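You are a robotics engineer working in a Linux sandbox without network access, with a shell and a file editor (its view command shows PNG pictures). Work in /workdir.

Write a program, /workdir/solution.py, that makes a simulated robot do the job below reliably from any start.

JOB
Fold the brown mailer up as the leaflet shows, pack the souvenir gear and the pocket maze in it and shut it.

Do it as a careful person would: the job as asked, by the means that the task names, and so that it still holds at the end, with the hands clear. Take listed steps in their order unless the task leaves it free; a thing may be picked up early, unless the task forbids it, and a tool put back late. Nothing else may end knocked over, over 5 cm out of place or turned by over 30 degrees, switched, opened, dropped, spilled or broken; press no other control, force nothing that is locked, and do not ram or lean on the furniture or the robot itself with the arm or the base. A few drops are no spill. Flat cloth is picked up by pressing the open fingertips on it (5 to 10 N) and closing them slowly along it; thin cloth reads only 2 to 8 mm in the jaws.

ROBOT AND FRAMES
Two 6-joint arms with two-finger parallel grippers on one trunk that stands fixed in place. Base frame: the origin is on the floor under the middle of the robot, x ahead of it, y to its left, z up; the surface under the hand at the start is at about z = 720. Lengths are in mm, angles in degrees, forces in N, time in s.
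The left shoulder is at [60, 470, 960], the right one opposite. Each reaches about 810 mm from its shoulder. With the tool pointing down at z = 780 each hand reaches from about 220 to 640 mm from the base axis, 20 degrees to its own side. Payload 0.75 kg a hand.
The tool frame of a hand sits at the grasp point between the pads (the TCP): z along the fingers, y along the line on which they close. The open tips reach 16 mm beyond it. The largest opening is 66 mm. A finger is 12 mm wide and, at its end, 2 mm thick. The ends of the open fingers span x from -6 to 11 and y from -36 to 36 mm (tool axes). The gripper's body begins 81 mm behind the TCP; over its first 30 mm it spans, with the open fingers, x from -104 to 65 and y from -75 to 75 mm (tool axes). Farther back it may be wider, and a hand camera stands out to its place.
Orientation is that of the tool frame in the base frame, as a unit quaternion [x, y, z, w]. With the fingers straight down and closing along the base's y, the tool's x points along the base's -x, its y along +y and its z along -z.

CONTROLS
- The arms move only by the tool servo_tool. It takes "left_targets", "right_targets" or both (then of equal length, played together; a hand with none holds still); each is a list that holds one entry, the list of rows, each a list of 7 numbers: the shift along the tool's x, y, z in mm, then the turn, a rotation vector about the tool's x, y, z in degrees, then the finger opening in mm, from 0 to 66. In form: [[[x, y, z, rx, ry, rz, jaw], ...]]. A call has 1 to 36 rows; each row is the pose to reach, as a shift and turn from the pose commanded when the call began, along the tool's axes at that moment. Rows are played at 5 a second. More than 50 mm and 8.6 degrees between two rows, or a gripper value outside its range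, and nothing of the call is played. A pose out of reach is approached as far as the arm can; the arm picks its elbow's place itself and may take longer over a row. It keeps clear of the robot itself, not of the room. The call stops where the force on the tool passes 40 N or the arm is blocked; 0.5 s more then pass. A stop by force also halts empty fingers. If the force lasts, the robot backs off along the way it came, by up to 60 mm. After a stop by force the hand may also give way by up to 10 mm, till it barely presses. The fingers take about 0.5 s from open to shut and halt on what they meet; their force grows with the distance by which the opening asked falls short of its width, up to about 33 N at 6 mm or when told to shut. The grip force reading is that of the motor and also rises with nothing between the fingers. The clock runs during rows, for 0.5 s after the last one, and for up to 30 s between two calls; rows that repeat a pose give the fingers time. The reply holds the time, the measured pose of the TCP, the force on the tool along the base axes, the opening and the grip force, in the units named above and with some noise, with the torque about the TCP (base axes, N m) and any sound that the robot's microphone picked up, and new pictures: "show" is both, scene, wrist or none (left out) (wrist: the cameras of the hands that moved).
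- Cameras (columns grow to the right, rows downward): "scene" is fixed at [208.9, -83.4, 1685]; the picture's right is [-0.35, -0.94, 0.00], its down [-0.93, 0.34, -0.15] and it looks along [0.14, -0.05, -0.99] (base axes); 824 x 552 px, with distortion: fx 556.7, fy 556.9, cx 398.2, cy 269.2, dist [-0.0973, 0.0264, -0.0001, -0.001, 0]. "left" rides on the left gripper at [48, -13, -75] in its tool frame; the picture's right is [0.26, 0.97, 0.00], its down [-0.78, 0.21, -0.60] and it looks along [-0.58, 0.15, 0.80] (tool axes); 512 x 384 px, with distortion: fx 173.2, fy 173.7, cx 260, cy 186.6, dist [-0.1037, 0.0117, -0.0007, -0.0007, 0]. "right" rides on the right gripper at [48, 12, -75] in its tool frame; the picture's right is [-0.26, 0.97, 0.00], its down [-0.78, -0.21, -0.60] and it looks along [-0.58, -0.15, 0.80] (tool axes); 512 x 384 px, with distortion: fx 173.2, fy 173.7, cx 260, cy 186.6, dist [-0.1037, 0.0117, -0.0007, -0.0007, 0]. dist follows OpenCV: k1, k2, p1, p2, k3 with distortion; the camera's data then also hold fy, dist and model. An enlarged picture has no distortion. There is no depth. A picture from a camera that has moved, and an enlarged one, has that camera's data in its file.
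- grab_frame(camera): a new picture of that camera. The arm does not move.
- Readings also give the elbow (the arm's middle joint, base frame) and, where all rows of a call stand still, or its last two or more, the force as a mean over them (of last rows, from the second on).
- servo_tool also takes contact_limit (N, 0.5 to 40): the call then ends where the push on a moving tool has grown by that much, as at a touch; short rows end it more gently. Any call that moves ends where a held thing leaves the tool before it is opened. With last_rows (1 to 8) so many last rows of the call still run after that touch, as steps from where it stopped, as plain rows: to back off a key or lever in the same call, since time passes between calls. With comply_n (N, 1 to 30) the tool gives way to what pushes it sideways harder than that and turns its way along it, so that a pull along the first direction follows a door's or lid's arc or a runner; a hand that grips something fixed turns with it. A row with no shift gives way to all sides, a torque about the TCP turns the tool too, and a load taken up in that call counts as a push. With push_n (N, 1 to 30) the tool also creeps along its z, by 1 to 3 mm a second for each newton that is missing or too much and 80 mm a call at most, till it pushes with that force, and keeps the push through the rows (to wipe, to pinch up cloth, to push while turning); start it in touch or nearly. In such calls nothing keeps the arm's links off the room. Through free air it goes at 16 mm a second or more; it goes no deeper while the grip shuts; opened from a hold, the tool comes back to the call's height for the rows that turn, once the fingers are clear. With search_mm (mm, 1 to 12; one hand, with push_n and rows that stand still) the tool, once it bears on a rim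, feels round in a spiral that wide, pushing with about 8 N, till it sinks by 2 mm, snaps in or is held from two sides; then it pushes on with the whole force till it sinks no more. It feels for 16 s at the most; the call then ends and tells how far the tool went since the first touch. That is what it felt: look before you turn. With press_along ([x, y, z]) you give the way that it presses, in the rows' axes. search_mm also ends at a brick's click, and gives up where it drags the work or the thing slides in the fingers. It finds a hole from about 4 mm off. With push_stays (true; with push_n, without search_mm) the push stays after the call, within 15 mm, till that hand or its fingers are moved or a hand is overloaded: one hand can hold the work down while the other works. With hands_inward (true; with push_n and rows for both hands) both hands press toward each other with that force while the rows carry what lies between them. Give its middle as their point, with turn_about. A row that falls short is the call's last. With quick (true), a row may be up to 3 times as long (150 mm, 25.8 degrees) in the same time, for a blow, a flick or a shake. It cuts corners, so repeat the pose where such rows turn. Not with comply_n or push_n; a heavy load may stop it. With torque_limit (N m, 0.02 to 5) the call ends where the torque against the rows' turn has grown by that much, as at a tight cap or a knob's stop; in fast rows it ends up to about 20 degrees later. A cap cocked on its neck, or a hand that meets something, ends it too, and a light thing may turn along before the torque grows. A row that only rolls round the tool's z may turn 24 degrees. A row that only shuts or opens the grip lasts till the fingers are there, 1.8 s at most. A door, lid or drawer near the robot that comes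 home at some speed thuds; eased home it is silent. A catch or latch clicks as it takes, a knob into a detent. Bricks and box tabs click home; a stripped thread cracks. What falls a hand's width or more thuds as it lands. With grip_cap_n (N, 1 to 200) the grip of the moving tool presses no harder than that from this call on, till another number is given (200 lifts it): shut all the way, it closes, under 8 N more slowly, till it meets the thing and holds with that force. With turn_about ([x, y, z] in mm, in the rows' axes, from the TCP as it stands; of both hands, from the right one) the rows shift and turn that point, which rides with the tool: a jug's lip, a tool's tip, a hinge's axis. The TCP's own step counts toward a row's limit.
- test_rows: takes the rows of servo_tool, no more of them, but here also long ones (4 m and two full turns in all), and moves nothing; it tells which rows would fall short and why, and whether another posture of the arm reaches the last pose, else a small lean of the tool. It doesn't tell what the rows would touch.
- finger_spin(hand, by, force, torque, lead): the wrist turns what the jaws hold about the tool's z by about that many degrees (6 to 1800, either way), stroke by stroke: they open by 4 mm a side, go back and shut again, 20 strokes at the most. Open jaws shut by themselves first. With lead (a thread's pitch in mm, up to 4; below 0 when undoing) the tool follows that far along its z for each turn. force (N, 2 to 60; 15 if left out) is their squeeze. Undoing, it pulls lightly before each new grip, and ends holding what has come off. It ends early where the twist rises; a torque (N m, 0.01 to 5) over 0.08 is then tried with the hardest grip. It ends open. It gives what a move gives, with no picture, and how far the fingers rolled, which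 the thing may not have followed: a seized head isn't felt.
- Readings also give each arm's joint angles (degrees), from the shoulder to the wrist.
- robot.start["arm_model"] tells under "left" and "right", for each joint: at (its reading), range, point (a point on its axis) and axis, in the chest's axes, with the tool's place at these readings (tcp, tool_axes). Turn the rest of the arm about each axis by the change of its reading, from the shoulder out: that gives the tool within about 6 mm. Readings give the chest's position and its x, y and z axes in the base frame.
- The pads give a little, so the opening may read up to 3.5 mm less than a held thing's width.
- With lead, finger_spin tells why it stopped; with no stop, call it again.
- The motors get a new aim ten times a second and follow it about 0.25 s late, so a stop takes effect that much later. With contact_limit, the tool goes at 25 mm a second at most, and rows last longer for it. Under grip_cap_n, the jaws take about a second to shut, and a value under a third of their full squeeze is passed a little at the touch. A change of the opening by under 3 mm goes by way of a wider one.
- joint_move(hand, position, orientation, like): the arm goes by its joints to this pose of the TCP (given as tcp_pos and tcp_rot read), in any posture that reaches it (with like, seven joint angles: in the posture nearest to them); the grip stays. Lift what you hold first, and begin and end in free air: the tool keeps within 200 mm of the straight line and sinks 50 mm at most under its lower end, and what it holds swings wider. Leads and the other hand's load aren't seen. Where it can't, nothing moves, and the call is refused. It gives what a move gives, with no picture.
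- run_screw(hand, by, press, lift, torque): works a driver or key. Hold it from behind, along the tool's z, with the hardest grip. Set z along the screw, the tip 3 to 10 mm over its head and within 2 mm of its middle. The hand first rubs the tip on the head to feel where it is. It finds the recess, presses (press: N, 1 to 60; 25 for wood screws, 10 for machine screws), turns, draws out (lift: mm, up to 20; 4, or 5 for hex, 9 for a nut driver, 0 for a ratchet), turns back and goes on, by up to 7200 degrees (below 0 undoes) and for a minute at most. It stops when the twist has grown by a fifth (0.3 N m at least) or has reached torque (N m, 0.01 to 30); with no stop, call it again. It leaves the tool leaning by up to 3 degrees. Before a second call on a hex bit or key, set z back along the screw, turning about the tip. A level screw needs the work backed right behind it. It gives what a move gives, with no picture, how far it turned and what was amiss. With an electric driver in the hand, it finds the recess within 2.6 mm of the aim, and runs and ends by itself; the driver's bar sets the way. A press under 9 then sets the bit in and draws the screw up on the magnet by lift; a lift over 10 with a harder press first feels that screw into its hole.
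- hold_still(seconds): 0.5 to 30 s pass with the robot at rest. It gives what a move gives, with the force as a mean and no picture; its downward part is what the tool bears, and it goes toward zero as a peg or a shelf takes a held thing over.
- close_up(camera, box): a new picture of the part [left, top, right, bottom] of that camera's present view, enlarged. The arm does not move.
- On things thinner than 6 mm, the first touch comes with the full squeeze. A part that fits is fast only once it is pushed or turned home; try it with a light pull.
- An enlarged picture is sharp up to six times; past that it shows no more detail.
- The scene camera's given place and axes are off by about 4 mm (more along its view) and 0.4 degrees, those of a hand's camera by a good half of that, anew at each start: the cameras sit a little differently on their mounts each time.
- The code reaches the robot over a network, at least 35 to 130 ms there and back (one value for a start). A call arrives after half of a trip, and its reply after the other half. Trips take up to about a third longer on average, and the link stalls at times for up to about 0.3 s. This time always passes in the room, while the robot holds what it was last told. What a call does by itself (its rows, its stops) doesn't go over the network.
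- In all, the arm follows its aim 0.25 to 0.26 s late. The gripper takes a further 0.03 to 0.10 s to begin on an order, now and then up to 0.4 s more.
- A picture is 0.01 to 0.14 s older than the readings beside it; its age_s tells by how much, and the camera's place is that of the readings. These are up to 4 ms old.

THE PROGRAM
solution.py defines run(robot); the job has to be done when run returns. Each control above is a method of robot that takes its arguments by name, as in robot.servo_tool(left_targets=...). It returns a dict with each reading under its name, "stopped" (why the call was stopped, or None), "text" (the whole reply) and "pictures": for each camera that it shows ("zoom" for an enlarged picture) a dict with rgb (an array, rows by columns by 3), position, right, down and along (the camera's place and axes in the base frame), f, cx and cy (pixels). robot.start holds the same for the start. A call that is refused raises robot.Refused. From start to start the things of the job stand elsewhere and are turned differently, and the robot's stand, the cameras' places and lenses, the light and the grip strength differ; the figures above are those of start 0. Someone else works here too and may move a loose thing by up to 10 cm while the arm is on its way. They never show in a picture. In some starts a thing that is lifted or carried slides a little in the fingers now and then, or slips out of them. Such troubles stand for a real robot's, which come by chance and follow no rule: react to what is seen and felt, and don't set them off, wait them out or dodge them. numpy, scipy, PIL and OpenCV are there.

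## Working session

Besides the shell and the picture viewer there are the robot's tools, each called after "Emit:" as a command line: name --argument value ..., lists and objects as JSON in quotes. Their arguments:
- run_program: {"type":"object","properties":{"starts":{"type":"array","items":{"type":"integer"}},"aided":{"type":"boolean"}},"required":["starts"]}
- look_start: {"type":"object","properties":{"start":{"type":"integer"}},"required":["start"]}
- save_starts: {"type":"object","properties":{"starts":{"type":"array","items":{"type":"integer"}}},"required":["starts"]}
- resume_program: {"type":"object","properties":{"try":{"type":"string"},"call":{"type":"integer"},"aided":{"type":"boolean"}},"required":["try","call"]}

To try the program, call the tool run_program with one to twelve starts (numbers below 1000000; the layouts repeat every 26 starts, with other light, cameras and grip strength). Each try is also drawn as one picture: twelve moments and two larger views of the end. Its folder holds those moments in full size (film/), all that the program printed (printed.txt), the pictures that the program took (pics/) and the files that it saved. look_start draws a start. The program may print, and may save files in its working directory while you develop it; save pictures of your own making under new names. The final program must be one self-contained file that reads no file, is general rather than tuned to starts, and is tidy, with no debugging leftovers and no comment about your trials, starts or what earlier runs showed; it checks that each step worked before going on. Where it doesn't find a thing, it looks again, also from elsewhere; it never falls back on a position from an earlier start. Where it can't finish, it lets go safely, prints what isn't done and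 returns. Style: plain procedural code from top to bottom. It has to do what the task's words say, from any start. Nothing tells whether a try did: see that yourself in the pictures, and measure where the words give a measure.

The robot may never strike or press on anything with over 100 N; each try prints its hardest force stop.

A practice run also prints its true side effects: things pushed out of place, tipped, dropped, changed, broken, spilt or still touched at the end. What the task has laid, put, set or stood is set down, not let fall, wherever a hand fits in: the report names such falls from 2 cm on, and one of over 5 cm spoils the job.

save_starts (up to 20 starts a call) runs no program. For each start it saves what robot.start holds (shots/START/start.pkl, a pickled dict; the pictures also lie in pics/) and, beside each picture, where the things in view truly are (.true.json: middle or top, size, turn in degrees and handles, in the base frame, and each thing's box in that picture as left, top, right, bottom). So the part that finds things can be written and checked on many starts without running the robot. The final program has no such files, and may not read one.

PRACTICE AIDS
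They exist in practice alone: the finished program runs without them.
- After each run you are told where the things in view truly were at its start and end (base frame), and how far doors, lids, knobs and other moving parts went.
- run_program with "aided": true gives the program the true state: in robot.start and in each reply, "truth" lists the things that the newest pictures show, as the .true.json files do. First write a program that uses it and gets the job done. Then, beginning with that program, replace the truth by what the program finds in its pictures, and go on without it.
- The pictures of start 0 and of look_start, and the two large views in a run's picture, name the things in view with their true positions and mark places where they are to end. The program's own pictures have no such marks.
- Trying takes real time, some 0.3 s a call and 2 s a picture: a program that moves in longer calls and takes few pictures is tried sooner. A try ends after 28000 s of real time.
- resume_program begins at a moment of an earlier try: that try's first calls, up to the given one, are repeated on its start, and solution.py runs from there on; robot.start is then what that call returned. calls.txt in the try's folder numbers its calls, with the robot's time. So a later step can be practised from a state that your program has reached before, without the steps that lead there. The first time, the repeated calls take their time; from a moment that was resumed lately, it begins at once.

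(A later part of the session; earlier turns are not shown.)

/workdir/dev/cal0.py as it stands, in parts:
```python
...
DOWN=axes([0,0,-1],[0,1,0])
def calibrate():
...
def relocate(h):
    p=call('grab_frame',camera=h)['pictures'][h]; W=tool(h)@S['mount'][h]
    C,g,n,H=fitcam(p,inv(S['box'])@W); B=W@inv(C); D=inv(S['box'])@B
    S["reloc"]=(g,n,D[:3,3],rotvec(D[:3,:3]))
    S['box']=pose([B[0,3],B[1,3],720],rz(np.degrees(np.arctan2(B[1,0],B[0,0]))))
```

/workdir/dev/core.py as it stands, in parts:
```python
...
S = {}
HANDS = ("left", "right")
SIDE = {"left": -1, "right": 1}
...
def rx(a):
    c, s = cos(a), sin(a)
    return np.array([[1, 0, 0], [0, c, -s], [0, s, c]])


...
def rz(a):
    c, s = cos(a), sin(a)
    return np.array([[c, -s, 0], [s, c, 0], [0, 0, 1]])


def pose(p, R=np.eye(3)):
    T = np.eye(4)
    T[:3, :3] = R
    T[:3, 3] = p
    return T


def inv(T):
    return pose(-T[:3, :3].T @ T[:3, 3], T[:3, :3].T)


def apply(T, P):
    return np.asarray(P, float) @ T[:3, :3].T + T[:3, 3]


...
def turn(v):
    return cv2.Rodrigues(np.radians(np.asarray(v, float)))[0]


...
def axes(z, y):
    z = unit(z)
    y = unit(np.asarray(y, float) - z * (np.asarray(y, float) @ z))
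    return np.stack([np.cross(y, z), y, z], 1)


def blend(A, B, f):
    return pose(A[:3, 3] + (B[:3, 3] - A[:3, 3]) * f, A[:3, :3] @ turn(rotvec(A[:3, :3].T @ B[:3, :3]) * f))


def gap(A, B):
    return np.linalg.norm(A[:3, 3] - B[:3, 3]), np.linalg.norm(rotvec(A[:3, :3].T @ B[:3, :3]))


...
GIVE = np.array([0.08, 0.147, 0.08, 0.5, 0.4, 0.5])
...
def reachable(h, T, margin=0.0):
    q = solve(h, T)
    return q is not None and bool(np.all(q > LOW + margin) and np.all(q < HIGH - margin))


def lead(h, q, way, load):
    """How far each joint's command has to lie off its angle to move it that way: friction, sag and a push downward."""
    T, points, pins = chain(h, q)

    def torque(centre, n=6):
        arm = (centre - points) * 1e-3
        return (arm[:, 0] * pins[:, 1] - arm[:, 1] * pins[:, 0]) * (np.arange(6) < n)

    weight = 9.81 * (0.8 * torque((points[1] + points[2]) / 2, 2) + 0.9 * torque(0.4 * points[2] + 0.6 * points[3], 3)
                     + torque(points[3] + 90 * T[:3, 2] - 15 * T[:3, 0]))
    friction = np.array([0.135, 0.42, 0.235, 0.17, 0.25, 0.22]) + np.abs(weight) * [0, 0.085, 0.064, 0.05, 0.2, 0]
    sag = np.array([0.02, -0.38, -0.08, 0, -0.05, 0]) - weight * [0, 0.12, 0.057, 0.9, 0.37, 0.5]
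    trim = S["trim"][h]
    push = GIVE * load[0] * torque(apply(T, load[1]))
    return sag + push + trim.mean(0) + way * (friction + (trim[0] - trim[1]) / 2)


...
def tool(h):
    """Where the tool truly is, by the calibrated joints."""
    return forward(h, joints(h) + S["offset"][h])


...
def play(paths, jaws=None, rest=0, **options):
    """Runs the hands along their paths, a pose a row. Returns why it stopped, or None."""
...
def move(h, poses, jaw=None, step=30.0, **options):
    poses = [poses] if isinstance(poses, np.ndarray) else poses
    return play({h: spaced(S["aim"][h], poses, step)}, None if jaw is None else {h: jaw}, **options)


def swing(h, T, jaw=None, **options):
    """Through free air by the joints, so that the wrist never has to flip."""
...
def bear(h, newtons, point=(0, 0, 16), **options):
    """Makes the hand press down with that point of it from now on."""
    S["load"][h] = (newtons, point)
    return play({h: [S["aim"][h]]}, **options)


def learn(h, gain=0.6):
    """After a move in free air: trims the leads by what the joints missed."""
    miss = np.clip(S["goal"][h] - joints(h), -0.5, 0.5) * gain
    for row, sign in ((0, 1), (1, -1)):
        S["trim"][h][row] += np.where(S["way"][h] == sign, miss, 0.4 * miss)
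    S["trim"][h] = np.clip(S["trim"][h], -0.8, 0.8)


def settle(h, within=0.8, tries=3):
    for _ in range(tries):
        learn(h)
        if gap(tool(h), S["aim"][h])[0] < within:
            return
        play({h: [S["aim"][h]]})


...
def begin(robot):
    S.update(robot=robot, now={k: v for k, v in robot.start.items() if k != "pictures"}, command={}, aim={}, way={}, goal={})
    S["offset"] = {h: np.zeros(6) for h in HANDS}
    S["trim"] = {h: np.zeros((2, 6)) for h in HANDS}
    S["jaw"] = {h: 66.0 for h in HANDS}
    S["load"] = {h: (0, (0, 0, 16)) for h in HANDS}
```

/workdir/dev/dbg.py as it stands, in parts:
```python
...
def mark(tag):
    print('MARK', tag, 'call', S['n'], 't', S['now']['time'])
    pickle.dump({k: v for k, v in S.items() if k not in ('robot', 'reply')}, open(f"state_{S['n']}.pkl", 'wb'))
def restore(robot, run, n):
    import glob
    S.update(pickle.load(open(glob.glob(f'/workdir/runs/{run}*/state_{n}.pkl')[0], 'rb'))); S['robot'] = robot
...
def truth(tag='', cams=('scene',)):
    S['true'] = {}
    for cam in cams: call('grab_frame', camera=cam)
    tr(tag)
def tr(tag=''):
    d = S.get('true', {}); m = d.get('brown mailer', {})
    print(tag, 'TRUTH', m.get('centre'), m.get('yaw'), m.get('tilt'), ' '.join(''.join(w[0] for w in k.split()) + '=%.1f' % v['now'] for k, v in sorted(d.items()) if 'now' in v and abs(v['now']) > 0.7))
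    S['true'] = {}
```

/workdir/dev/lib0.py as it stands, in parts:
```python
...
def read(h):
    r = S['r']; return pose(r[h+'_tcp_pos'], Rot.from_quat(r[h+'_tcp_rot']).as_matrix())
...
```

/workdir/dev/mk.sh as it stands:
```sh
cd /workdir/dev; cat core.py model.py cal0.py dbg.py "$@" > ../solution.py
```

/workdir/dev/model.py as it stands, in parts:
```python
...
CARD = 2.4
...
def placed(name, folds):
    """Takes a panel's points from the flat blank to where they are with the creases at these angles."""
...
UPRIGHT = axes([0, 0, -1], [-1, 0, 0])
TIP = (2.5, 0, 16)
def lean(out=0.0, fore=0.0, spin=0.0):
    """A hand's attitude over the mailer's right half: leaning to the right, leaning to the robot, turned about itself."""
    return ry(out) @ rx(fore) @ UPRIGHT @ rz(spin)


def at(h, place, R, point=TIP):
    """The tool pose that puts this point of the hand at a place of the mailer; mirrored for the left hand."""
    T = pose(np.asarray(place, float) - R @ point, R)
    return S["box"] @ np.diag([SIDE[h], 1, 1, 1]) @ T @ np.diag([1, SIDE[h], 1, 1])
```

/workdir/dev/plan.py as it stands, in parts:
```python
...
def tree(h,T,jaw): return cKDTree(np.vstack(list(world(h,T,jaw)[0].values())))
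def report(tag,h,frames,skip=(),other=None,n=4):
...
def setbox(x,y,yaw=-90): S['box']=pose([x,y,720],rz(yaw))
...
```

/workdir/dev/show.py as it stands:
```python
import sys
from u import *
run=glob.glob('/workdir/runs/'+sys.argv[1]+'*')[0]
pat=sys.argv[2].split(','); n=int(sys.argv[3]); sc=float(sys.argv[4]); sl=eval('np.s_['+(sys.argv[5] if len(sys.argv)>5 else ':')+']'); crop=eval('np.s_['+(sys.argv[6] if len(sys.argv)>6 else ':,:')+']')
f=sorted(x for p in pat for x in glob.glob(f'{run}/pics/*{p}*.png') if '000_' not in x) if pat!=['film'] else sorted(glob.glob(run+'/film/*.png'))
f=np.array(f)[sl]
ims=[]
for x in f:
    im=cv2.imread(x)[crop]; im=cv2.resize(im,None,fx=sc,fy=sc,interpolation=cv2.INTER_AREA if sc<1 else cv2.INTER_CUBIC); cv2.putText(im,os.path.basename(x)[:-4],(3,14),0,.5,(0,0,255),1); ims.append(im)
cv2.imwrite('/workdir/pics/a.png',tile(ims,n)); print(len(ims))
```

View /workdir/pics/a.png

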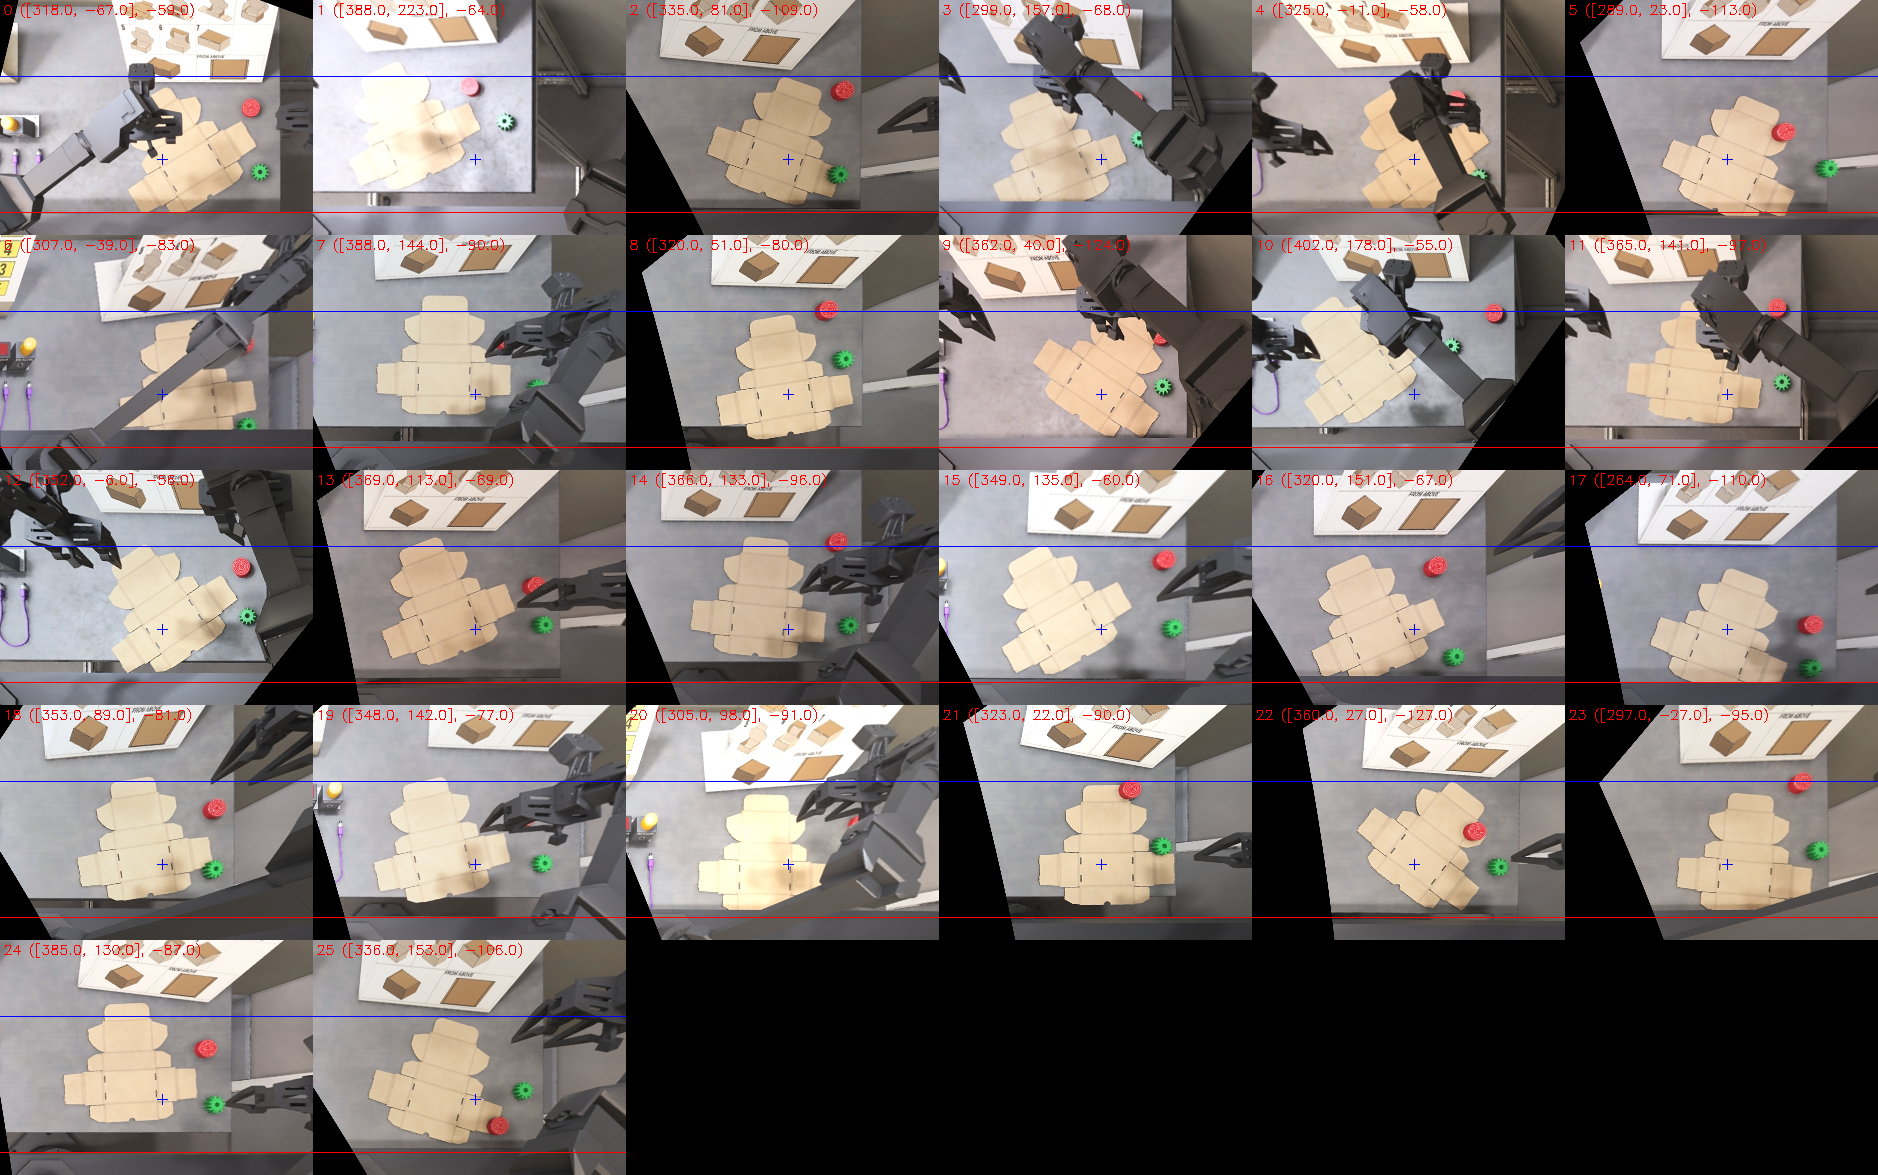

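```bash
cd /workdir/dev; python3 - <<'E'
s=open('core.py').read()
s=s.replace("""    friction = np.array([0.135, 0.42, 0.235, 0.17, 0.25, 0.22]) + np.abs(weight) * [0, 0.085, 0.064, 0.05, 0.2, 0]
""","""    push = load[0] * torque(apply(T, load[1]))
    friction = np.array([0.135, 0.42, 0.235, 0.17, 0.25, 0.22])
    friction += (np.abs(weight) + np.abs(weight - push)) / 2 * [0, 0.085, 0.064, 0.05, 0.2, 0]
""").replace("""    push = GIVE * load[0] * torque(apply(T, load[1]))
    return sag + push + trim""","""    return sag + GIVE * push + trim""")
open('core.py','w').write(s)
E
cat > p2.py <<'E'
from plan import *
def fork(a,u,r,tilt,gapw,jaw=66):
    F=placed('back',{'back':a})
    R=F[:3,:3]@lean(tilt,0,0)
    return at('left',apply(F,[u,52.4+r,-gapw]),R,(2.5,-jaw/2,16))
print(UPRIGHT)
for x,y in ((297,30),(297,120),(340,30)):
    setbox(x,y); print('box',x,y)
    for hh in HANDS: report(' backpry',hh,[(at(hh,[92,49,2.4],rx(a)@lean(0,0,-90),(2.5,30,16)),60,{'back':a}) for a in (0,20,35)],skip=('ear','wing','outer'))
    for out,fore,pl in ((30,0,[55,-20,2.4]),(40,10,[55,-20,2.4]),(45,15,[55,-20,2.4])):
        H=at('right',pl,lean(out,fore,0)); t=tree('right',H,0)
        report(f' holder {out} {fore}','right',[(H,0,{'back':a,'lid':l}) for a,l in ((0,0),(90,8),(110,8))],skip=('outer',))
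    for r in (100,):
      for a,u,tilt in ((10,135,58),(10,100,58),(20,70,65),(30,70,75),(45,70,85),(70,70,85),(90,70,85),(110,70,85),(110,70,70)):
        report(f' fork {a} {u} {tilt}','left',[(fork(a,u,r,tilt,10 if a==10 else 0),66,{'back':a})],skip=('wing','lid'),other=t)
E
python3 p2.py
```

```text
[[-0. -1.  0.]
 [-1.  0.  0.]
 [-0.  0. -1.]]
box 297 30
 backpry tip-back 1; tip-lid 8; q5 38; rail-left outer 50; | q3 [ 89. 109.] q4 [ -0. -65.] q5min 33.0 q6 [-42.  27.]
 backpry tip-back 1; tip-lid 8; q2 35; stretch 46; | q3 [74. 95.] q4 [ -0. -54.] q5min 40.0 q6 [-38.  18.]
 holder 30 0 d405-right wing 0; rail-lid 0; rail-right wing 0; rail-tuck 5; | q3 [107. 107.] q4 [63. 63.] q5min 18.0 q6 [-1. -1.]
 holder 40 10 d405-right wing 0; rail-lid 3; rail-tuck 5; q5 15; | q3 [117. 117.] q4 [147. 147.] q5min 18.0 q6 [-81. -81.]
 holder 45 15 q4 -2; d405-right wing 7; rail-right inner 9; rail-table 9; | q3 [121. 121.] q4 [167. 167.] q5min 27.0 q6 [-99. -99.]
 fork 10 135 58 rail-table 17; tip-left back ear 46; q2 47; tip-back 58; | q3 [108. 108.] q4 [97. 97.] q5min 50.0 q6 [-69. -69.]
 fork 10 100 58 rail-table 17; finger-left back ear 33; tip-back 38; q2 45; | q3 [104. 104.] q4 [100. 100.] q5min 47.0 q6 [-66. -66.]
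 fork 20 70 65 finger-left back ear 26; finger-back 29; rail-table 29; rail-left wing 39; | q3 [108. 108.] q4 [113. 113.] q5min 52.0 q6 [-84. -84.]
 fork 30 70 75 finger-left back ear 25; rail-table 27; finger-back 28; rail-left wing 36; | q3 [111. 111.] q4 [118. 118.] q5min 65.0 q6 [-100. -100.]
 fork 45 70 85 finger-left back ear 25; finger-back 28; rail-table 35; rail-left wing 35; | q3 [112. 112.] q4 [117. 117.] q5min 77.0 q6 [-118. -118.]
 fork 70 70 85 q6 15; finger-left back ear 25; finger-back 28; rail-left wing 35; | q3 [122. 122.] q4 [123. 123.] q5min 81.0 q6 [-150. -150.]
 fork 90 70 85 q6 -11; finger-left back ear 25; finger-back 28; q5max 34; | q3 [128. 128.] q4 [128. 128.] q5min 87.0 q6 [-176. -176.]
 fork 110 70 85 stretch -257; q6 7; cam-left inner 13; cam-left top 13; | q3 [-229. -229.] q4 [132. 132.] q5min 93.0 q6 [158. 158.]
 fork 110 70 70 stretch -255; cam-left inner 4; cam-left top 4; cam-left outer 5; | q3 [-227. -227.] q4 [157. 157.] q5min 105.0 q6 [158. 158.]
box 297 120
 backpry tip-back 1; tip-lid 8; q5 22; q3 45; | q3 [106. 127.] q4 [ -0. -87.] q5min 22.0 q6 [-50.  46.]
 backpry q2 -2; tip-back 1; tip-lid 8; stretch 8; | q3 [36. 67.] q4 [ -0. -43.] q5min 52.0 q6 [-32.   5.]
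 holder 30 0 d405-right wing 0; rail-lid 0; rail-right wing 0; rail-tuck 5; | q3 [86. 86.] q4 [36. 36.] q5min 23.0 q6 [33. 33.]
 holder 40 10 q5 -1; d405-right wing 0; rail-lid 3; rail-tuck 5; | q3 [97. 97.] q4 [121. 121.] q5min 7.0 q6 [-50. -50.]
 holder 45 15 q4 -9; d405-right wing 7; rail-right inner 9; rail-table 9; | q3 [101. 101.] q4 [174. 174.] q5min 14.0 q6 [-100. -100.]
 fork 10 135 58 rail-table 17; tip-left back ear 46; q2 51; tip-back 58; | q3 [113. 113.] q4 [88. 88.] q5min 56.0 q6 [-73. -73.]
 fork 10 100 58 rail-table 17; finger-left back ear 33; tip-back 38; q2 50; | q3 [112. 112.] q4 [92. 92.] q5min 54.0 q6 [-71. -71.]
 fork 20 70 65 finger-left back ear 26; finger-back 29; rail-table 29; rail-left wing 39; | q3 [116. 116.] q4 [104. 104.] q5min 59.0 q6 [-88. -88.]
 fork 30 70 75 finger-left back ear 25; rail-table 27; finger-back 28; rail-left wing 36; | q3 [118. 118.] q4 [106. 106.] q5min 71.0 q6 [-103. -103.]
 fork 45 70 85 finger-left back ear 25; finger-back 28; rail-table 35; rail-left wing 35; | q3 [119. 119.] q4 [104. 104.] q5min 83.0 q6 [-121. -121.]
 fork 70 70 85 q6 11; finger-left back ear 25; finger-back 28; q5max 35; | q3 [129. 129.] q4 [108. 108.] q5min 86.0 q6 [-154. -154.]
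 fork 90 70 85 stretch -252; q6 -13; finger-left back ear 25; finger-back 28; | q3 [-224. -224.] q4 [111. 111.] q5min 91.0 q6 [178. 178.]
 fork 110 70 85 stretch -250; cam-left inner 13; cam-left top 13; cam-table 15; | q3 [-222. -222.] q4 [112. 112.] q5min 96.0 q6 [150. 150.]
 fork 110 70 70 stretch -246; cam-left inner 4; cam-left top 4; cam-left outer 5; | q3 [-218. -218.] q4 [135. 135.] q5min 112.0 q6 [146. 146.]
box 340 30
 backpry tip-back 1; tip-lid 8; q5 37; q2 41; | q3 [ 79. 103.] q4 [ -0. -63.] q5min 33.0 q6 [-46.  20.]
 backpry tip-back 1; tip-lid 8; q2 25; stretch 35; | q3 [63. 89.] q4 [ -0. -52.] q5min 39.0 q6 [-41.  11.]
 holder 30 0 d405-right wing 0; rail-lid 0; rail-right wing 0; rail-tuck 5; | q3 [101. 101.] q4 [54. 54.] q5min 22.0 q6 [4. 4.]
 holder 40 10 d405-right wing 0; rail-lid 3; rail-tuck 5; q5 14; | q3 [111. 111.] q4 [128. 128.] q5min 17.0 q6 [-67. -67.]
 holder 45 15 d405-right wing 7; rail-right inner 9; rail-table 9; q4 10; | q3 [115. 115.] q4 [155. 155.] q5min 25.0 q6 [-91. -91.]
 fork 10 135 58 rail-table 17; q2 40; tip-left back ear 46; tip-back 58; | q3 [97. 97.] q4 [90. 90.] q5min 51.0 q6 [-60. -60.]
 fork 10 100 58 rail-table 17; finger-left back ear 33; q2 37; tip-back 38; | q3 [94. 94.] q4 [92. 92.] q5min 48.0 q6 [-57. -57.]
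 fork 20 70 65 finger-left back ear 26; finger-back 29; rail-table 29; rail-left wing 39; | q3 [98. 98.] q4 [106. 106.] q5min 51.0 q6 [-76. -76.]
 fork 30 70 75 finger-left back ear 25; rail-table 27; finger-back 28; rail-left wing 36; | q3 [101. 101.] q4 [112. 112.] q5min 63.0 q6 [-93. -93.]
 fork 45 70 85 finger-left back ear 25; finger-back 28; q2 33; rail-table 35; | q3 [103. 103.] q4 [113. 113.] q5min 76.0 q6 [-112. -112.]
 fork 70 70 85 q6 21; finger-left back ear 25; finger-back 28; rail-left wing 35; | q3 [114. 114.] q4 [119. 119.] q5min 79.0 q6 [-144. -144.]
 fork 90 70 85 q6 -5; finger-left back ear 25; finger-back 28; rail-left wing 35; | q3 [121. 121.] q4 [124. 124.] q5min 83.0 q6 [-170. -170.]
 fork 110 70 85 q6 1; cam-left inner 13; cam-left top 13; cam-table 15; | q3 [124. 124.] q4 [127. 127.] q5min 89.0 q6 [164. 164.]
 fork 110 70 70 stretch -261; cam-left inner 4; cam-left top 4; q6 5; | q3 [-233. -233.] q4 [150. 150.] q5min 99.0 q6 [160. 160.]
```

```bash
cd /workdir/dev; cat > p2.py <<'E'
from plan import *
def fork(a,u,r,tilt,gapw,b,jaw=66):
    F=placed('back',{'back':a})
    return at('left',apply(F,[u,52.4+r,-gapw]),rx(b)@lean(tilt,0,0),(2.5,-jaw/2,16))
for x,y in ((297,30),(297,100),(340,30)):
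    setbox(x,y); print('box',x,y)
    for out,fore,pl in ((45,-5,[68,-34,2.4]),(45,0,[68,-34,2.4]),(45,5,[68,-34,2.4]),(42,3,[70,-34,2.4])):
        H=at('right',pl,lean(out,fore,0)); t=tree('right',H,0)
        report(f' holder {out} {fore}','right',[(H,0,{'back':a,'lid':l}) for a,l in ((0,0),(90,8),(108,8))],skip=('outer',))
    for r in (100,):
      for a,u,tilt in ((20,70,65),(45,70,85),(70,70,85),(90,70,85),(112,70,85)):
        report(f' fork {a} {u} {tilt}','left',[(fork(a,u,r,tilt,0,a*.62),66,{'back':a})],skip=(),other=t,n=6)
E
python3 p2.py
```

```text
box 297 30
 holder 45 -5 rail-right wing 0; rail-lid 6; d405-right wing 6; rail-right inner 10; | q3 [116. 116.] q4 [109. 109.] q5min 33.0 q6 [-53. -53.]
 holder 45 0 rail-right wing 6; d405-right wing 8; rail-right inner 12; rail-lid 12; | q3 [119. 119.] q4 [123. 123.] q5min 30.0 q6 [-64. -64.]
 holder 45 5 d405-right wing 11; rail-right inner 11; rail-table 13; rail-lid 19; | q3 [121. 121.] q4 [138. 138.] q5min 29.0 q6 [-76. -76.]
 holder 42 3 d405-right wing 6; motor-right wing 10; rail-lid 14; rail-right inner 18; | q3 [120. 120.] q4 [128. 128.] q5min 25.0 q6 [-67. -67.]
 fork 20 70 65 tip-left wing 0; tip-lid 0; finger-left back ear 26; finger-back 29; rail-table 31; q2 47; | q3 [105. 105.] q4 [106. 106.] q5min 52.0 q6 [-71. -71.]
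 fork 45 70 85 tip-left wing 0; tip-lid 0; finger-left back ear 23; finger-back 27; rail-table 33; q2 40; | q3 [110. 110.] q4 [114. 114.] q5min 76.0 q6 [-98. -98.]
 fork 70 70 85 tip-left wing 0; tip-lid 0; finger-left back ear 21; finger-back 26; q5max 43; q4 45; | q3 [121. 121.] q4 [120. 120.] q5min 78.0 q6 [-119. -119.]
 fork 90 70 85 tip-left wing 0; tip-lid 0; finger-left back ear 20; finger-back 26; q6 27; q4 39; | q3 [129. 129.] q4 [126. 126.] q5min 81.0 q6 [-138. -138.]
 fork 112 70 85 tip-left wing 0; tip-lid 0; q6 7; finger-left back ear 20; finger-back 26; rail-platform 27; | q3 [135. 135.] q4 [132. 132.] q5min 87.0 q6 [-158. -158.]
box 297 100
 holder 45 -5 rail-right wing 0; rail-lid 6; d405-right wing 6; rail-right inner 10; | q3 [102. 102.] q4 [101. 101.] q5min 27.0 q6 [-37. -37.]
 holder 45 0 rail-right wing 6; d405-right wing 8; rail-right inner 12; rail-lid 12; | q3 [105. 105.] q4 [115. 115.] q5min 23.0 q6 [-49. -49.]
 holder 45 5 d405-right wing 11; rail-right inner 11; rail-table 13; q5 18; | q3 [107. 107.] q4 [133. 133.] q5min 20.0 q6 [-65. -65.]
 holder 42 3 d405-right wing 6; motor-right wing 10; rail-lid 14; q5 15; | q3 [105. 105.] q4 [116. 116.] q5min 18.0 q6 [-49. -49.]
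 fork 20 70 65 tip-left wing 0; tip-lid 0; finger-left back ear 26; finger-back 29; rail-table 31; finger-tuck 50; | q3 [111. 111.] q4 [100. 100.] q5min 58.0 q6 [-75. -75.]
 fork 45 70 85 tip-left wing 0; tip-lid 0; finger-left back ear 23; finger-back 27; rail-table 33; q5max 40; | q3 [116. 116.] q4 [105. 105.] q5min 81.0 q6 [-101. -101.]
 fork 70 70 85 tip-left wing 0; tip-lid 0; finger-left back ear 21; finger-back 26; q5max 39; q6 43; | q3 [127. 127.] q4 [109. 109.] q5min 82.0 q6 [-122. -122.]
 fork 90 70 85 tip-left wing 0; tip-lid 0; finger-left back ear 20; q6 24; finger-back 26; q5max 36; | q3 [135. 135.] q4 [113. 113.] q5min 85.0 q6 [-141. -141.]
 fork 112 70 85 stretch -247; tip-left wing 0; tip-lid 0; q6 1; finger-left back ear 20; finger-back 26; | q3 [-219. -219.] q4 [118. 118.] q5min 91.0 q6 [-164. -164.]
box 340 30
 holder 45 -5 rail-right wing 0; rail-lid 6; d405-right wing 6; rail-right inner 10; | q3 [110. 110.] q4 [97. 97.] q5min 34.0 q6 [-44. -44.]
 holder 45 0 rail-right wing 6; d405-right wing 8; rail-right inner 12; rail-lid 12; | q3 [113. 113.] q4 [110. 110.] q5min 30.0 q6 [-55. -55.]
 holder 45 5 d405-right wing 11; rail-right inner 11; rail-table 13; rail-lid 19; | q3 [116. 116.] q4 [125. 125.] q5min 28.0 q6 [-67. -67.]
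 holder 42 3 d405-right wing 6; motor-right wing 10; rail-lid 14; rail-right inner 18; | q3 [114. 114.] q4 [113. 113.] q5min 25.0 q6 [-56. -56.]
 fork 20 70 65 tip-left wing 0; tip-lid 0; finger-left back ear 26; finger-back 29; rail-table 31; q2 39; | q3 [94. 94.] q4 [99. 99.] q5min 52.0 q6 [-63. -63.]
 fork 45 70 85 tip-left wing 0; tip-lid 0; finger-left back ear 23; finger-back 27; rail-table 33; q2 34; | q3 [101. 101.] q4 [110. 110.] q5min 75.0 q6 [-91. -91.]
 fork 70 70 85 tip-left wing 0; tip-lid 0; finger-left back ear 21; finger-back 26; q5max 45; q2 46; | q3 [113. 113.] q4 [116. 116.] q5min 76.0 q6 [-113. -113.]
 fork 90 70 85 tip-left wing 0; tip-lid 0; finger-left back ear 20; finger-back 26; q6 33; q5max 42; | q3 [121. 121.] q4 [121. 121.] q5min 79.0 q6 [-132. -132.]
 fork 112 70 85 tip-left wing 0; tip-lid 0; q6 12; finger-left back ear 20; finger-back 26; q5max 38; | q3 [128. 128.] q4 [127. 127.] q5min 83.0 q6 [-153. -153.]
```

```bash
cd /workdir/dev; cat > act.py <<'E'


# ---------------------------------------------------------------- basic acts

def lifted(T, up=0.0, back=0.0):
    return pose([0, 0, up]) @ T @ pose([0, 0, -back])


def sided(h, point):
    return np.array(point) * [1, SIDE[h], 1]


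def rest(h):
    """Takes a hand to its own side, high above the table."""
    swing(h, pose([320, -290 * SIDE[h], 920], rx(15 * SIDE[h]) @ DOWN))


def press(h, T, point=TIP, newtons=12, back=50):
    """Sets a fingertip on the card and leans on it."""
    swing(h, lifted(T, 25, back), jaw=0)
    move(h, lifted(T, 9))
    learn(h)
    move(h, T, step=3)
    bear(h, newtons, sided(h, point))


def unpress(h, back=50):
    bear(h, 0)
    move(h, [lifted(S["aim"][h], 10), lifted(S["aim"][h], 25, back)], step=15)


def drag(goal):
    """Slides the flat blank to this pose under a fingertip of each hand."""
    start, paths = S["box"], {}
    n = int(np.ceil(max(gap(start, goal)[0] / 8, gap(start, goal)[1] / 3, 2)))
    for h in HANDS:
        for out in range(0, 50, 5):
            R = rx(out * SIDE[h]) @ DOWN
            places = [apply(blend(start, goal, i / n), [125 * SIDE[h], 30, CARD]) for i in range(n + 1)]
            paths[h] = [pose(p - R @ TIP, R) for p in places]
            if all(reachable(h, lifted(T, up), 12) for T in paths[h] for up in (0, 60)):
                break
        press(h, paths[h][0], newtons=10)
    play({h: paths[h][1:] for h in HANDS})
    for h in HANDS:
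        bear(h, 0)
    for h in HANDS:
        unpress(h)
    S["box"] = goal
E
cat > e10.py <<'E'
def run(robot):
    begin(robot); S['n']=0
    m=[t for t in robot.start['truth'] if t['name']=='brown mailer'][0]
    S['box']=pose([*m['centre'][:2],720],rz(m['yaw']))
    try:
        calibrate(); truth('start')
        drag(pose([297,30,720],rz(-90)))
        for h in HANDS:
            swing(h,at(h,[110,20,110],lean(15,0,0)),jaw=66,rest=1); relocate(h); print(S['reloc'],S['box'][:3,3]); rest(h)
        truth('dragged'); mark('dragged')
    except Failed as e: print(e)
E
sh mk.sh act.py e10.py; python3 -c "
exec(open('core.py').read()); DOWN=axes([0,0,-1],[0,1,0]); print((rx(15)@DOWN)[:,2])"
```

```text
[ 0.          0.25881905 -0.96592583]
```

Emit:
run_program --starts '[23]' --aided true

```text
start 23: the program ran to its end; ended at 88 s after 39 calls; force stops 0; side effects: none; picture: runs/022_start23/film.png
truly, at the start (base frame, mm): brown mailer middle [297.0, -27.0, 721.0], turned -95.0 degrees; souvenir gear middle [378.0, -250.0, 728.0], turned -75.0 degrees; brown mailer inside top [301.0, -27.0, 723.0], turned -95.0 degrees; pocket maze middle [591.0, -198.0, 728.0], turned 14.0 degrees; brown mailer left outer wall middle [308.0, 91.0, 721.0], turned to -0.0 degrees (shut 90.0, open 0.0); brown mailer left back ear middle [387.0, 73.0, 721.0], turned to 0.0 degrees (shut 90.0, open 0.0); brown mailer left wall top middle [311.0, 123.0, 721.0], turned to 0.0 degrees (shut 90.0, open 0.0); brown mailer left inner wall middle [314.0, 156.0, 721.0], turned to 0.0 degrees (shut 90.0, open 0.0); brown mailer back wall middle [379.0, -34.0, 721.0], turned to -0.0 degrees (shut 90.0, open 0.0); brown mailer left front ear middle [227.0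, 88.0, 721.0], turned to -0.0 degrees (shut 90.0, open 0.0); brown mailer left lid wing middle [468.0, 56.0, 721.0], turned to 0.0 degrees (shut 90.0, open 0.0); brown mailer front wall middle [216.0, -19.0, 721.0], turned to 0.0 degrees (shut 90.0, open 0.0); brown mailer lid middle [459.0, -42.0, 721.0], turned to -0.0 degrees (shut 90.0, open 0.0); brown mailer right lid wing middle [450.0, -140.0, 721.0], turned to 0.0 degrees (shut 90.0, open 0.0); brown mailer right back ear middle [367.0, -142.0, 721.0], turned to 0.0 degrees (shut 90.0, open 0.0); brown mailer right inner wall middle [280.0, -209.0, 721.0], turned to 0.0 degrees (shut 90.0, open 0.0)
truly, at the end (base frame, mm): brown mailer middle [300.0, 29.0, 722.0], turned -91.0 degrees; souvenir gear middle [378.0, -250.0, 728.0], turned -75.0 degrees; brown mailer inside top [304.0, 29.0, 723.0], turned -91.0 degrees; pocket maze middle [591.0, -198.0, 728.0], turned 14.0 degrees; brown mailer left inner wall middle [302.0, 212.0, 722.0], turned to -0.0 degrees (shut 90.0, open 0.0); brown mailer left wall top middle [302.0, 180.0, 722.0], turned to 0.3 degrees (shut 90.0, open 0.0); brown mailer right inner wall middle [297.0, -154.0, 722.0], turned to 0.0 degrees (shut 90.0, open 0.0); brown mailer left outer wall middle [302.0, 147.0, 722.0], turned to 0.0 degrees (shut 90.0, open 0.0); brown mailer left back ear middle [382.0, 136.0, 722.0], turned to 0.1 degrees (shut 90.0, open 0.0); brown mailer right wall top middle [298.0, -122.0, 722.0], turned to 0.4 degrees (shut 90.0, open 0.0); brown mailer left front ear middle [221.0, 138.0, 722.0], turned to 0.0 degrees (shut 90.0, open 0.0); purple plug middle [400.0, 468.0, 728.0], turned -90.0 degrees; brown mailer right outer wall middle [298.0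, -89.0, 721.0], turned to -0.0 degrees (shut 90.0, open 0.0); purple lead middle [293.0, 505.0, 723.0]; brown mailer right back ear middle [379.0, -80.0, 722.0], turned to 0.1 degrees (shut 90.0, open 0.0); brown mailer left lid wing middle [464.0, 125.0, 722.0], turned to 0.0 degrees (shut 90.0, open 0.0)
truly, parts that move: brown mailer left outer wall turns from 90 (shut) to 0 (open) degrees: -0 at the start, -0 to -0 on the way, 0 at the end; brown mailer left back ear turns from 90 (shut) to 0 (open) degrees: 0 at the start, 0 to 0.1 on the way, 0.1 at the end; brown mailer left wall top turns from 90 (shut) to 0 (open) degrees: 0 at the start, 0 to 0.3 on the way, 0.3 at the end; brown mailer left inner wall turns from 90 (shut) to 0 (open) degrees: 0 at the start, 0 to 0 on the way, -0 at the end; brown mailer back wall turns from 90 (shut) to 0 (open) degrees: -0 at the start, -0 to -0 on the way, 0 at the end; brown mailer left front ear turns from 90 (shut) to 0 (open) degrees: -0 at the start, -0 to -0 on the way, 0 at the end; brown mailer left lid wing turns from 90 (shut) to 0 (open) degrees: 0 at the start, 0 to 0 on the way, 0 at the end; brown mailer front wall turns from 90 (shut) to 0 (open) degrees: 0 at the start, 0 to 0.1 on the way, 0.1 at the end
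calib 12 1.3785799505825547 [-0.   0.4 -0.3 -0.2 -0.1 -3.3  0.5  0.2 -4.2 -0.3  0.2  0.2  0.3  0.4 -0.5 -1.4  1.   0.3  0.9 -2.   1.3 -0.   0.   0.   0.1  0.3 -0.7] [297.3 -27.1 720. ]
start TRUTH [297.0, -27.0, 721.0] -95.0 0 
(233, 249, array([1.1, 3.3, 0.3]), array([-0. , -0.1, -1.2])) [300.3  28.9 720. ]
(242, 255, array([ 0.5, -0.3,  0. ]), array([-0.1,  0. ,  0.2])) [300.   28.4 720. ]
dragged TRUTH [300.0, 29.0, 722.0] -91.0 0 
MARK dragged call 39 t 87.8
```

```bash
cd /workdir/dev; cat > e11.py <<'E'
def pry(h, pivot, way, spin, span, roll, cap=4, press=15, rate=1.5):
    R0=lean(0,0,spin); sg=np.sign(R0[:2,1]@way); axis=np.array([way[1],-way[0],0.])
    def P(a,w,jaw): return at(h,[*pivot,w],turn(axis*a)@R0,(2.5,-sg*jaw/2,16))
    j0=min(66,span+4.5); t0=-2.4; o=(2.5,-sg*j0/2,16)
    def st():
        M=inv(S['box'])@tool(h); j=S['now'][h+'_grip_width']; w=[apply(M,[2.5,k*sg*SIDE[h]*j/2,16])[2] for k in (-1,1)]
        return '[%.1f %.1f j%.1f g%.1f F%.0f]'%(*w,j,S['now'][h+'_grip_force'],S['now'][h+'_contact_force'][2])
    swing(h,P(t0,90,j0),jaw=j0); move(h,P(t0,45,j0),rest=1); learn(h); relocate(h)
    move(h,P(t0,9,j0),step=12); settle(h)
    move(h,P(t0,2.4,j0),step=3); bear(h,press,sided(h,o),rest=1); out=[st()]
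    move(h,S['aim'][h],jaw=span-10,grip_cap_n=cap,rest=3,show='wrist'); out.append(st())
    play({h:[P(a,2.4,j0-2) for a in np.r_[np.arange(t0,0.1,0.3),np.arange(1,10,rate)]]},show='wrist'); out.append(st()); tr(' '.join(out))
    play({h:[P(a,2.4,j0-2) for a in np.arange(10,roll+.1,rate)]},show='wrist'); tr('  '+st())
    move(h,P(roll,2.4,span+3),jaw=span+3,grip_cap_n=200,rest=1); bear(h,0)
    T=S['aim'][h]; move(h,[lifted(T,0,15),lifted(T,60,15)],step=10); truth('after',('scene',h))
def run(robot):
    restore(robot,'022',39)
    try:
        pry('left',(92.5,49),(0,1),-90,60.3,34); mark('back')
    except Failed as e: print(e)
E
sh mk.sh act.py e11.py
```

```text
(no output)
```

Emit:
resume_program --try "022_start23" --call 39 --aided true

```text
start 23: the program ran to its end; ended at 119 s after 17 calls; force stops 0; side effects: none; picture: runs/023_start23/film.png
truly, at the start (base frame, mm): brown mailer middle [297.0, -27.0, 721.0], turned -95.0 degrees; souvenir gear middle [378.0, -250.0, 728.0], turned -75.0 degrees; brown mailer inside top [301.0, -27.0, 723.0], turned -95.0 degrees; pocket maze middle [591.0, -198.0, 728.0], turned 14.0 degrees; brown mailer left outer wall middle [308.0, 91.0, 721.0], turned to -0.0 degrees (shut 90.0, open 0.0); brown mailer left back ear middle [387.0, 73.0, 721.0], turned to 0.0 degrees (shut 90.0, open 0.0); brown mailer left wall top middle [311.0, 123.0, 721.0], turned to 0.0 degrees (shut 90.0, open 0.0); brown mailer left inner wall middle [314.0, 156.0, 721.0], turned to 0.0 degrees (shut 90.0, open 0.0); brown mailer back wall middle [379.0, -34.0, 721.0], turned to -0.0 degrees (shut 90.0, open 0.0); brown mailer left front ear middle [227.0, 88.0, 721.0], turned to -0.0 degrees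 (shut 90.0, open 0.0); brown mailer left lid wing middle [468.0, 56.0, 721.0], turned to 0.0 degrees (shut 90.0, open 0.0); brown mailer front wall middle [216.0, -19.0, 721.0], turned to 0.0 degrees (shut 90.0, open 0.0); brown mailer lid middle [459.0, -42.0, 721.0], turned to -0.0 degrees (shut 90.0, open 0.0); brown mailer right lid wing middle [450.0, -140.0, 721.0], turned to 0.0 degrees (shut 90.0, open 0.0); brown mailer right back ear middle [367.0, -142.0, 721.0], turned to 0.0 degrees (shut 90.0, open 0.0); brown mailer right inner wall middle [280.0, -209.0, 721.0], turned to 0.0 degrees (shut 90.0, open 0.0)
truly, at the end (base frame, mm): brown mailer middle [302.0, 29.0, 722.0], turned -91.0 degrees; souvenir gear middle [378.0, -250.0, 728.0], turned -75.0 degrees; brown mailer inside top [306.0, 29.0, 723.0], turned -91.0 degrees; pocket maze middle [591.0, -198.0, 728.0], turned 14.0 degrees; brown mailer left back ear middle [384.0, 136.0, 722.0], turned to 0.2 degrees (shut 90.0, open 0.0); brown mailer left outer wall middle [304.0, 147.0, 721.0], turned to -0.0 degrees (shut 90.0, open 0.0); brown mailer left wall top middle [304.0, 180.0, 722.0], turned to 0.3 degrees (shut 90.0, open 0.0); brown mailer back wall middle [384.0, 28.0, 722.0], turned to 0.0 degrees (shut 90.0, open 0.0); brown mailer left inner wall middle [304.0, 212.0, 722.0], turned to -0.0 degrees (shut 90.0, open 0.0); brown mailer left lid wing middle [466.0, 126.0, 722.0], turned to 0.0 degrees (shut 90.0, open 0.0); brown mailer left front ear middle [223.0, 138.0, 722.0], turned to 0.1 degrees (shut 90.0, open 0.0); brown mailer lid middle [465.0, 27.0, 722.0], turned to -0.0 degrees (shut 90.0, open 0.0); brown mailer front wall middle [220.0, 30.0, 722.0], turned to 0.2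 degrees (shut 90.0, open 0.0); brown mailer right back ear middle [381.0, -80.0, 722.0], turned to 0.1 degrees (shut 90.0, open 0.0); brown mailer tuck flap middle [541.0, 26.0, 722.0], turned to -0.0 degrees (shut 90.0, open 0.0); brown mailer right outer wall middle [301.0, -89.0, 721.0], turned to -0.0 degrees (shut 90.0, open 0.0)
truly, parts that move: brown mailer left outer wall turns from 90 (shut) to 0 (open) degrees: -0 at the start, -0 to 0.1 on the way, -0 at the end; brown mailer left back ear turns from 90 (shut) to 0 (open) degrees: 0 at the start, 0 to 0.2 on the way, 0.2 at the end; brown mailer left wall top turns from 90 (shut) to 0 (open) degrees: 0 at the start, 0 to 0.3 on the way, 0.3 at the end; brown mailer left inner wall turns from 90 (shut) to 0 (open) degrees: 0 at the start, 0 to 0 on the way, -0 at the end; brown mailer back wall turns from 90 (shut) to 0 (open) degrees: -0 at the start, -0 to 0.2 on the way, 0 at the end; brown mailer left front ear turns from 90 (shut) to 0 (open) degrees: -0 at the start, -0 to 0.1 on the way, 0.1 at the end; brown mailer left lid wing turns from 90 (shut) to 0 (open) degrees: 0 at the start, 0 to 0 on the way, 0 at the end; brown mailer front wall turns from 90 (shut) to 0 (open) degrees: 0 at the start, 0 to 0.2 on the way, 0.2 at the end
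[1.8 -0.8 j65.8 g0.8 F13] [1.8 -0.6 j60.7 g2.9 F15] [2.3 9.5 j51.0 g0.4 F4] TRUTH [304.0, 28.0, 722.0] -91.0 0 
  [3.2 31.1 j50.5 g0.0 F6] TRUTH [304.0, 29.0, 721.0] -91.0 0 
after TRUTH [302.0, 29.0, 722.0] -91.0 0 
MARK back call 56 t 119.2
```

```bash
cd /workdir/dev; python3 show.py 023 left 3 1.5 :3 130:330,130:400
```

```text
3
```

View /workdir/pics/a.png

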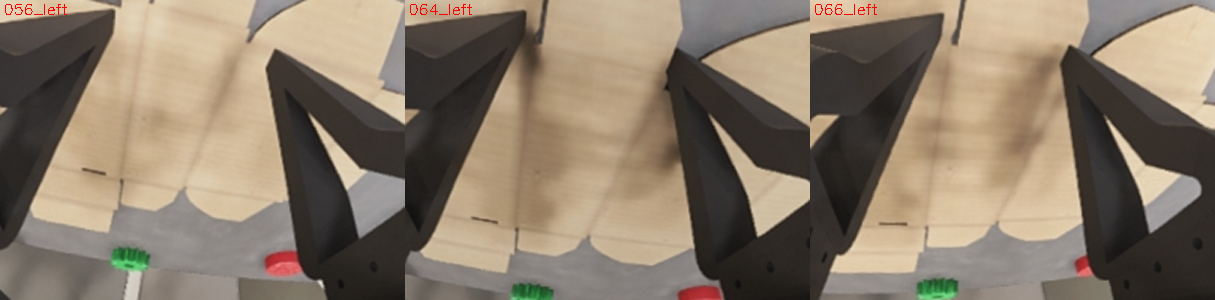

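```bash
cd /workdir/dev; cat > e11.py <<'E'
def pry(h, pivot, way, spin, span, roll, cap=4, press=15, rate=1.5, t0=-2.4, short=10):
    R0=lean(0,0,spin); sg=np.sign(R0[:2,1]@way); axis=np.array([way[1],-way[0],0.])
    def P(a,w,jaw): return at(h,[*pivot,w],turn(axis*a)@R0,(2.5,-sg*jaw/2,16))
    j0=min(66,span+4.5); o=(2.5,-sg*j0/2,16)
    def st():
        M=inv(S['box'])@tool(h); j=S['now'][h+'_grip_width']; w=[apply(M,[2.5,k*sg*SIDE[h]*j/2,16])[2] for k in (-1,1)]
        return '[%.1f %.1f j%.1f g%.1f F%.0f b%.1f]'%(*w,j,S['now'][h+'_grip_force'],S['now'][h+'_contact_force'][2],S['true'].get('back wall',{}).get('now',-9))
    swing(h,P(t0,90,j0),jaw=j0); move(h,P(t0,45,j0),rest=1); learn(h); relocate(h)
    move(h,P(t0,9,j0),step=12); settle(h)
    move(h,P(t0,2.4,j0),step=3); bear(h,press,sided(h,o),rest=1); out=[st()]
    move(h,S['aim'][h],jaw=span-short,grip_cap_n=cap,rest=3,show='wrist'); out.append(st())
    for rows in (np.arange(t0,-1.1,0.3),np.arange(-1,.1,.33),np.arange(.5,3.1,.5),np.arange(4,10.1,rate)):
        play({h:[P(a,2.4,j0-2) for a in rows]},show='wrist'); out.append(st())
    print(cap,press,t0,short,' '.join(out))
    good=S['true']['back wall']['now']>4
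    if good:
        play({h:[P(a,2.4,j0-2) for a in np.arange(11,roll+.1,rate)]},show='wrist'); tr('  '+st())
    else: roll=10
    move(h,P(roll,2.4,span+3),jaw=span+3,grip_cap_n=200,rest=1); bear(h,0)
    T=S['aim'][h]; move(h,[lifted(T,0,15),lifted(T,60,15)],step=10)
    return good
def run(robot):
    restore(robot,'022',39)
    try:
        for k in (dict(cap=8,press=20),dict(cap=200,press=20,short=3.2),dict(cap=200,press=22,short=5),dict(cap=6,press=15,t0=-1.6)):
            if pry('left',(92.5,49),(0,1),-90,60.3,34,**k): break
        truth('after',('scene','left')); mark('back')
    except Failed as e: print(e)
E
sh mk.sh act.py e11.py
```

```text
(no output)
```

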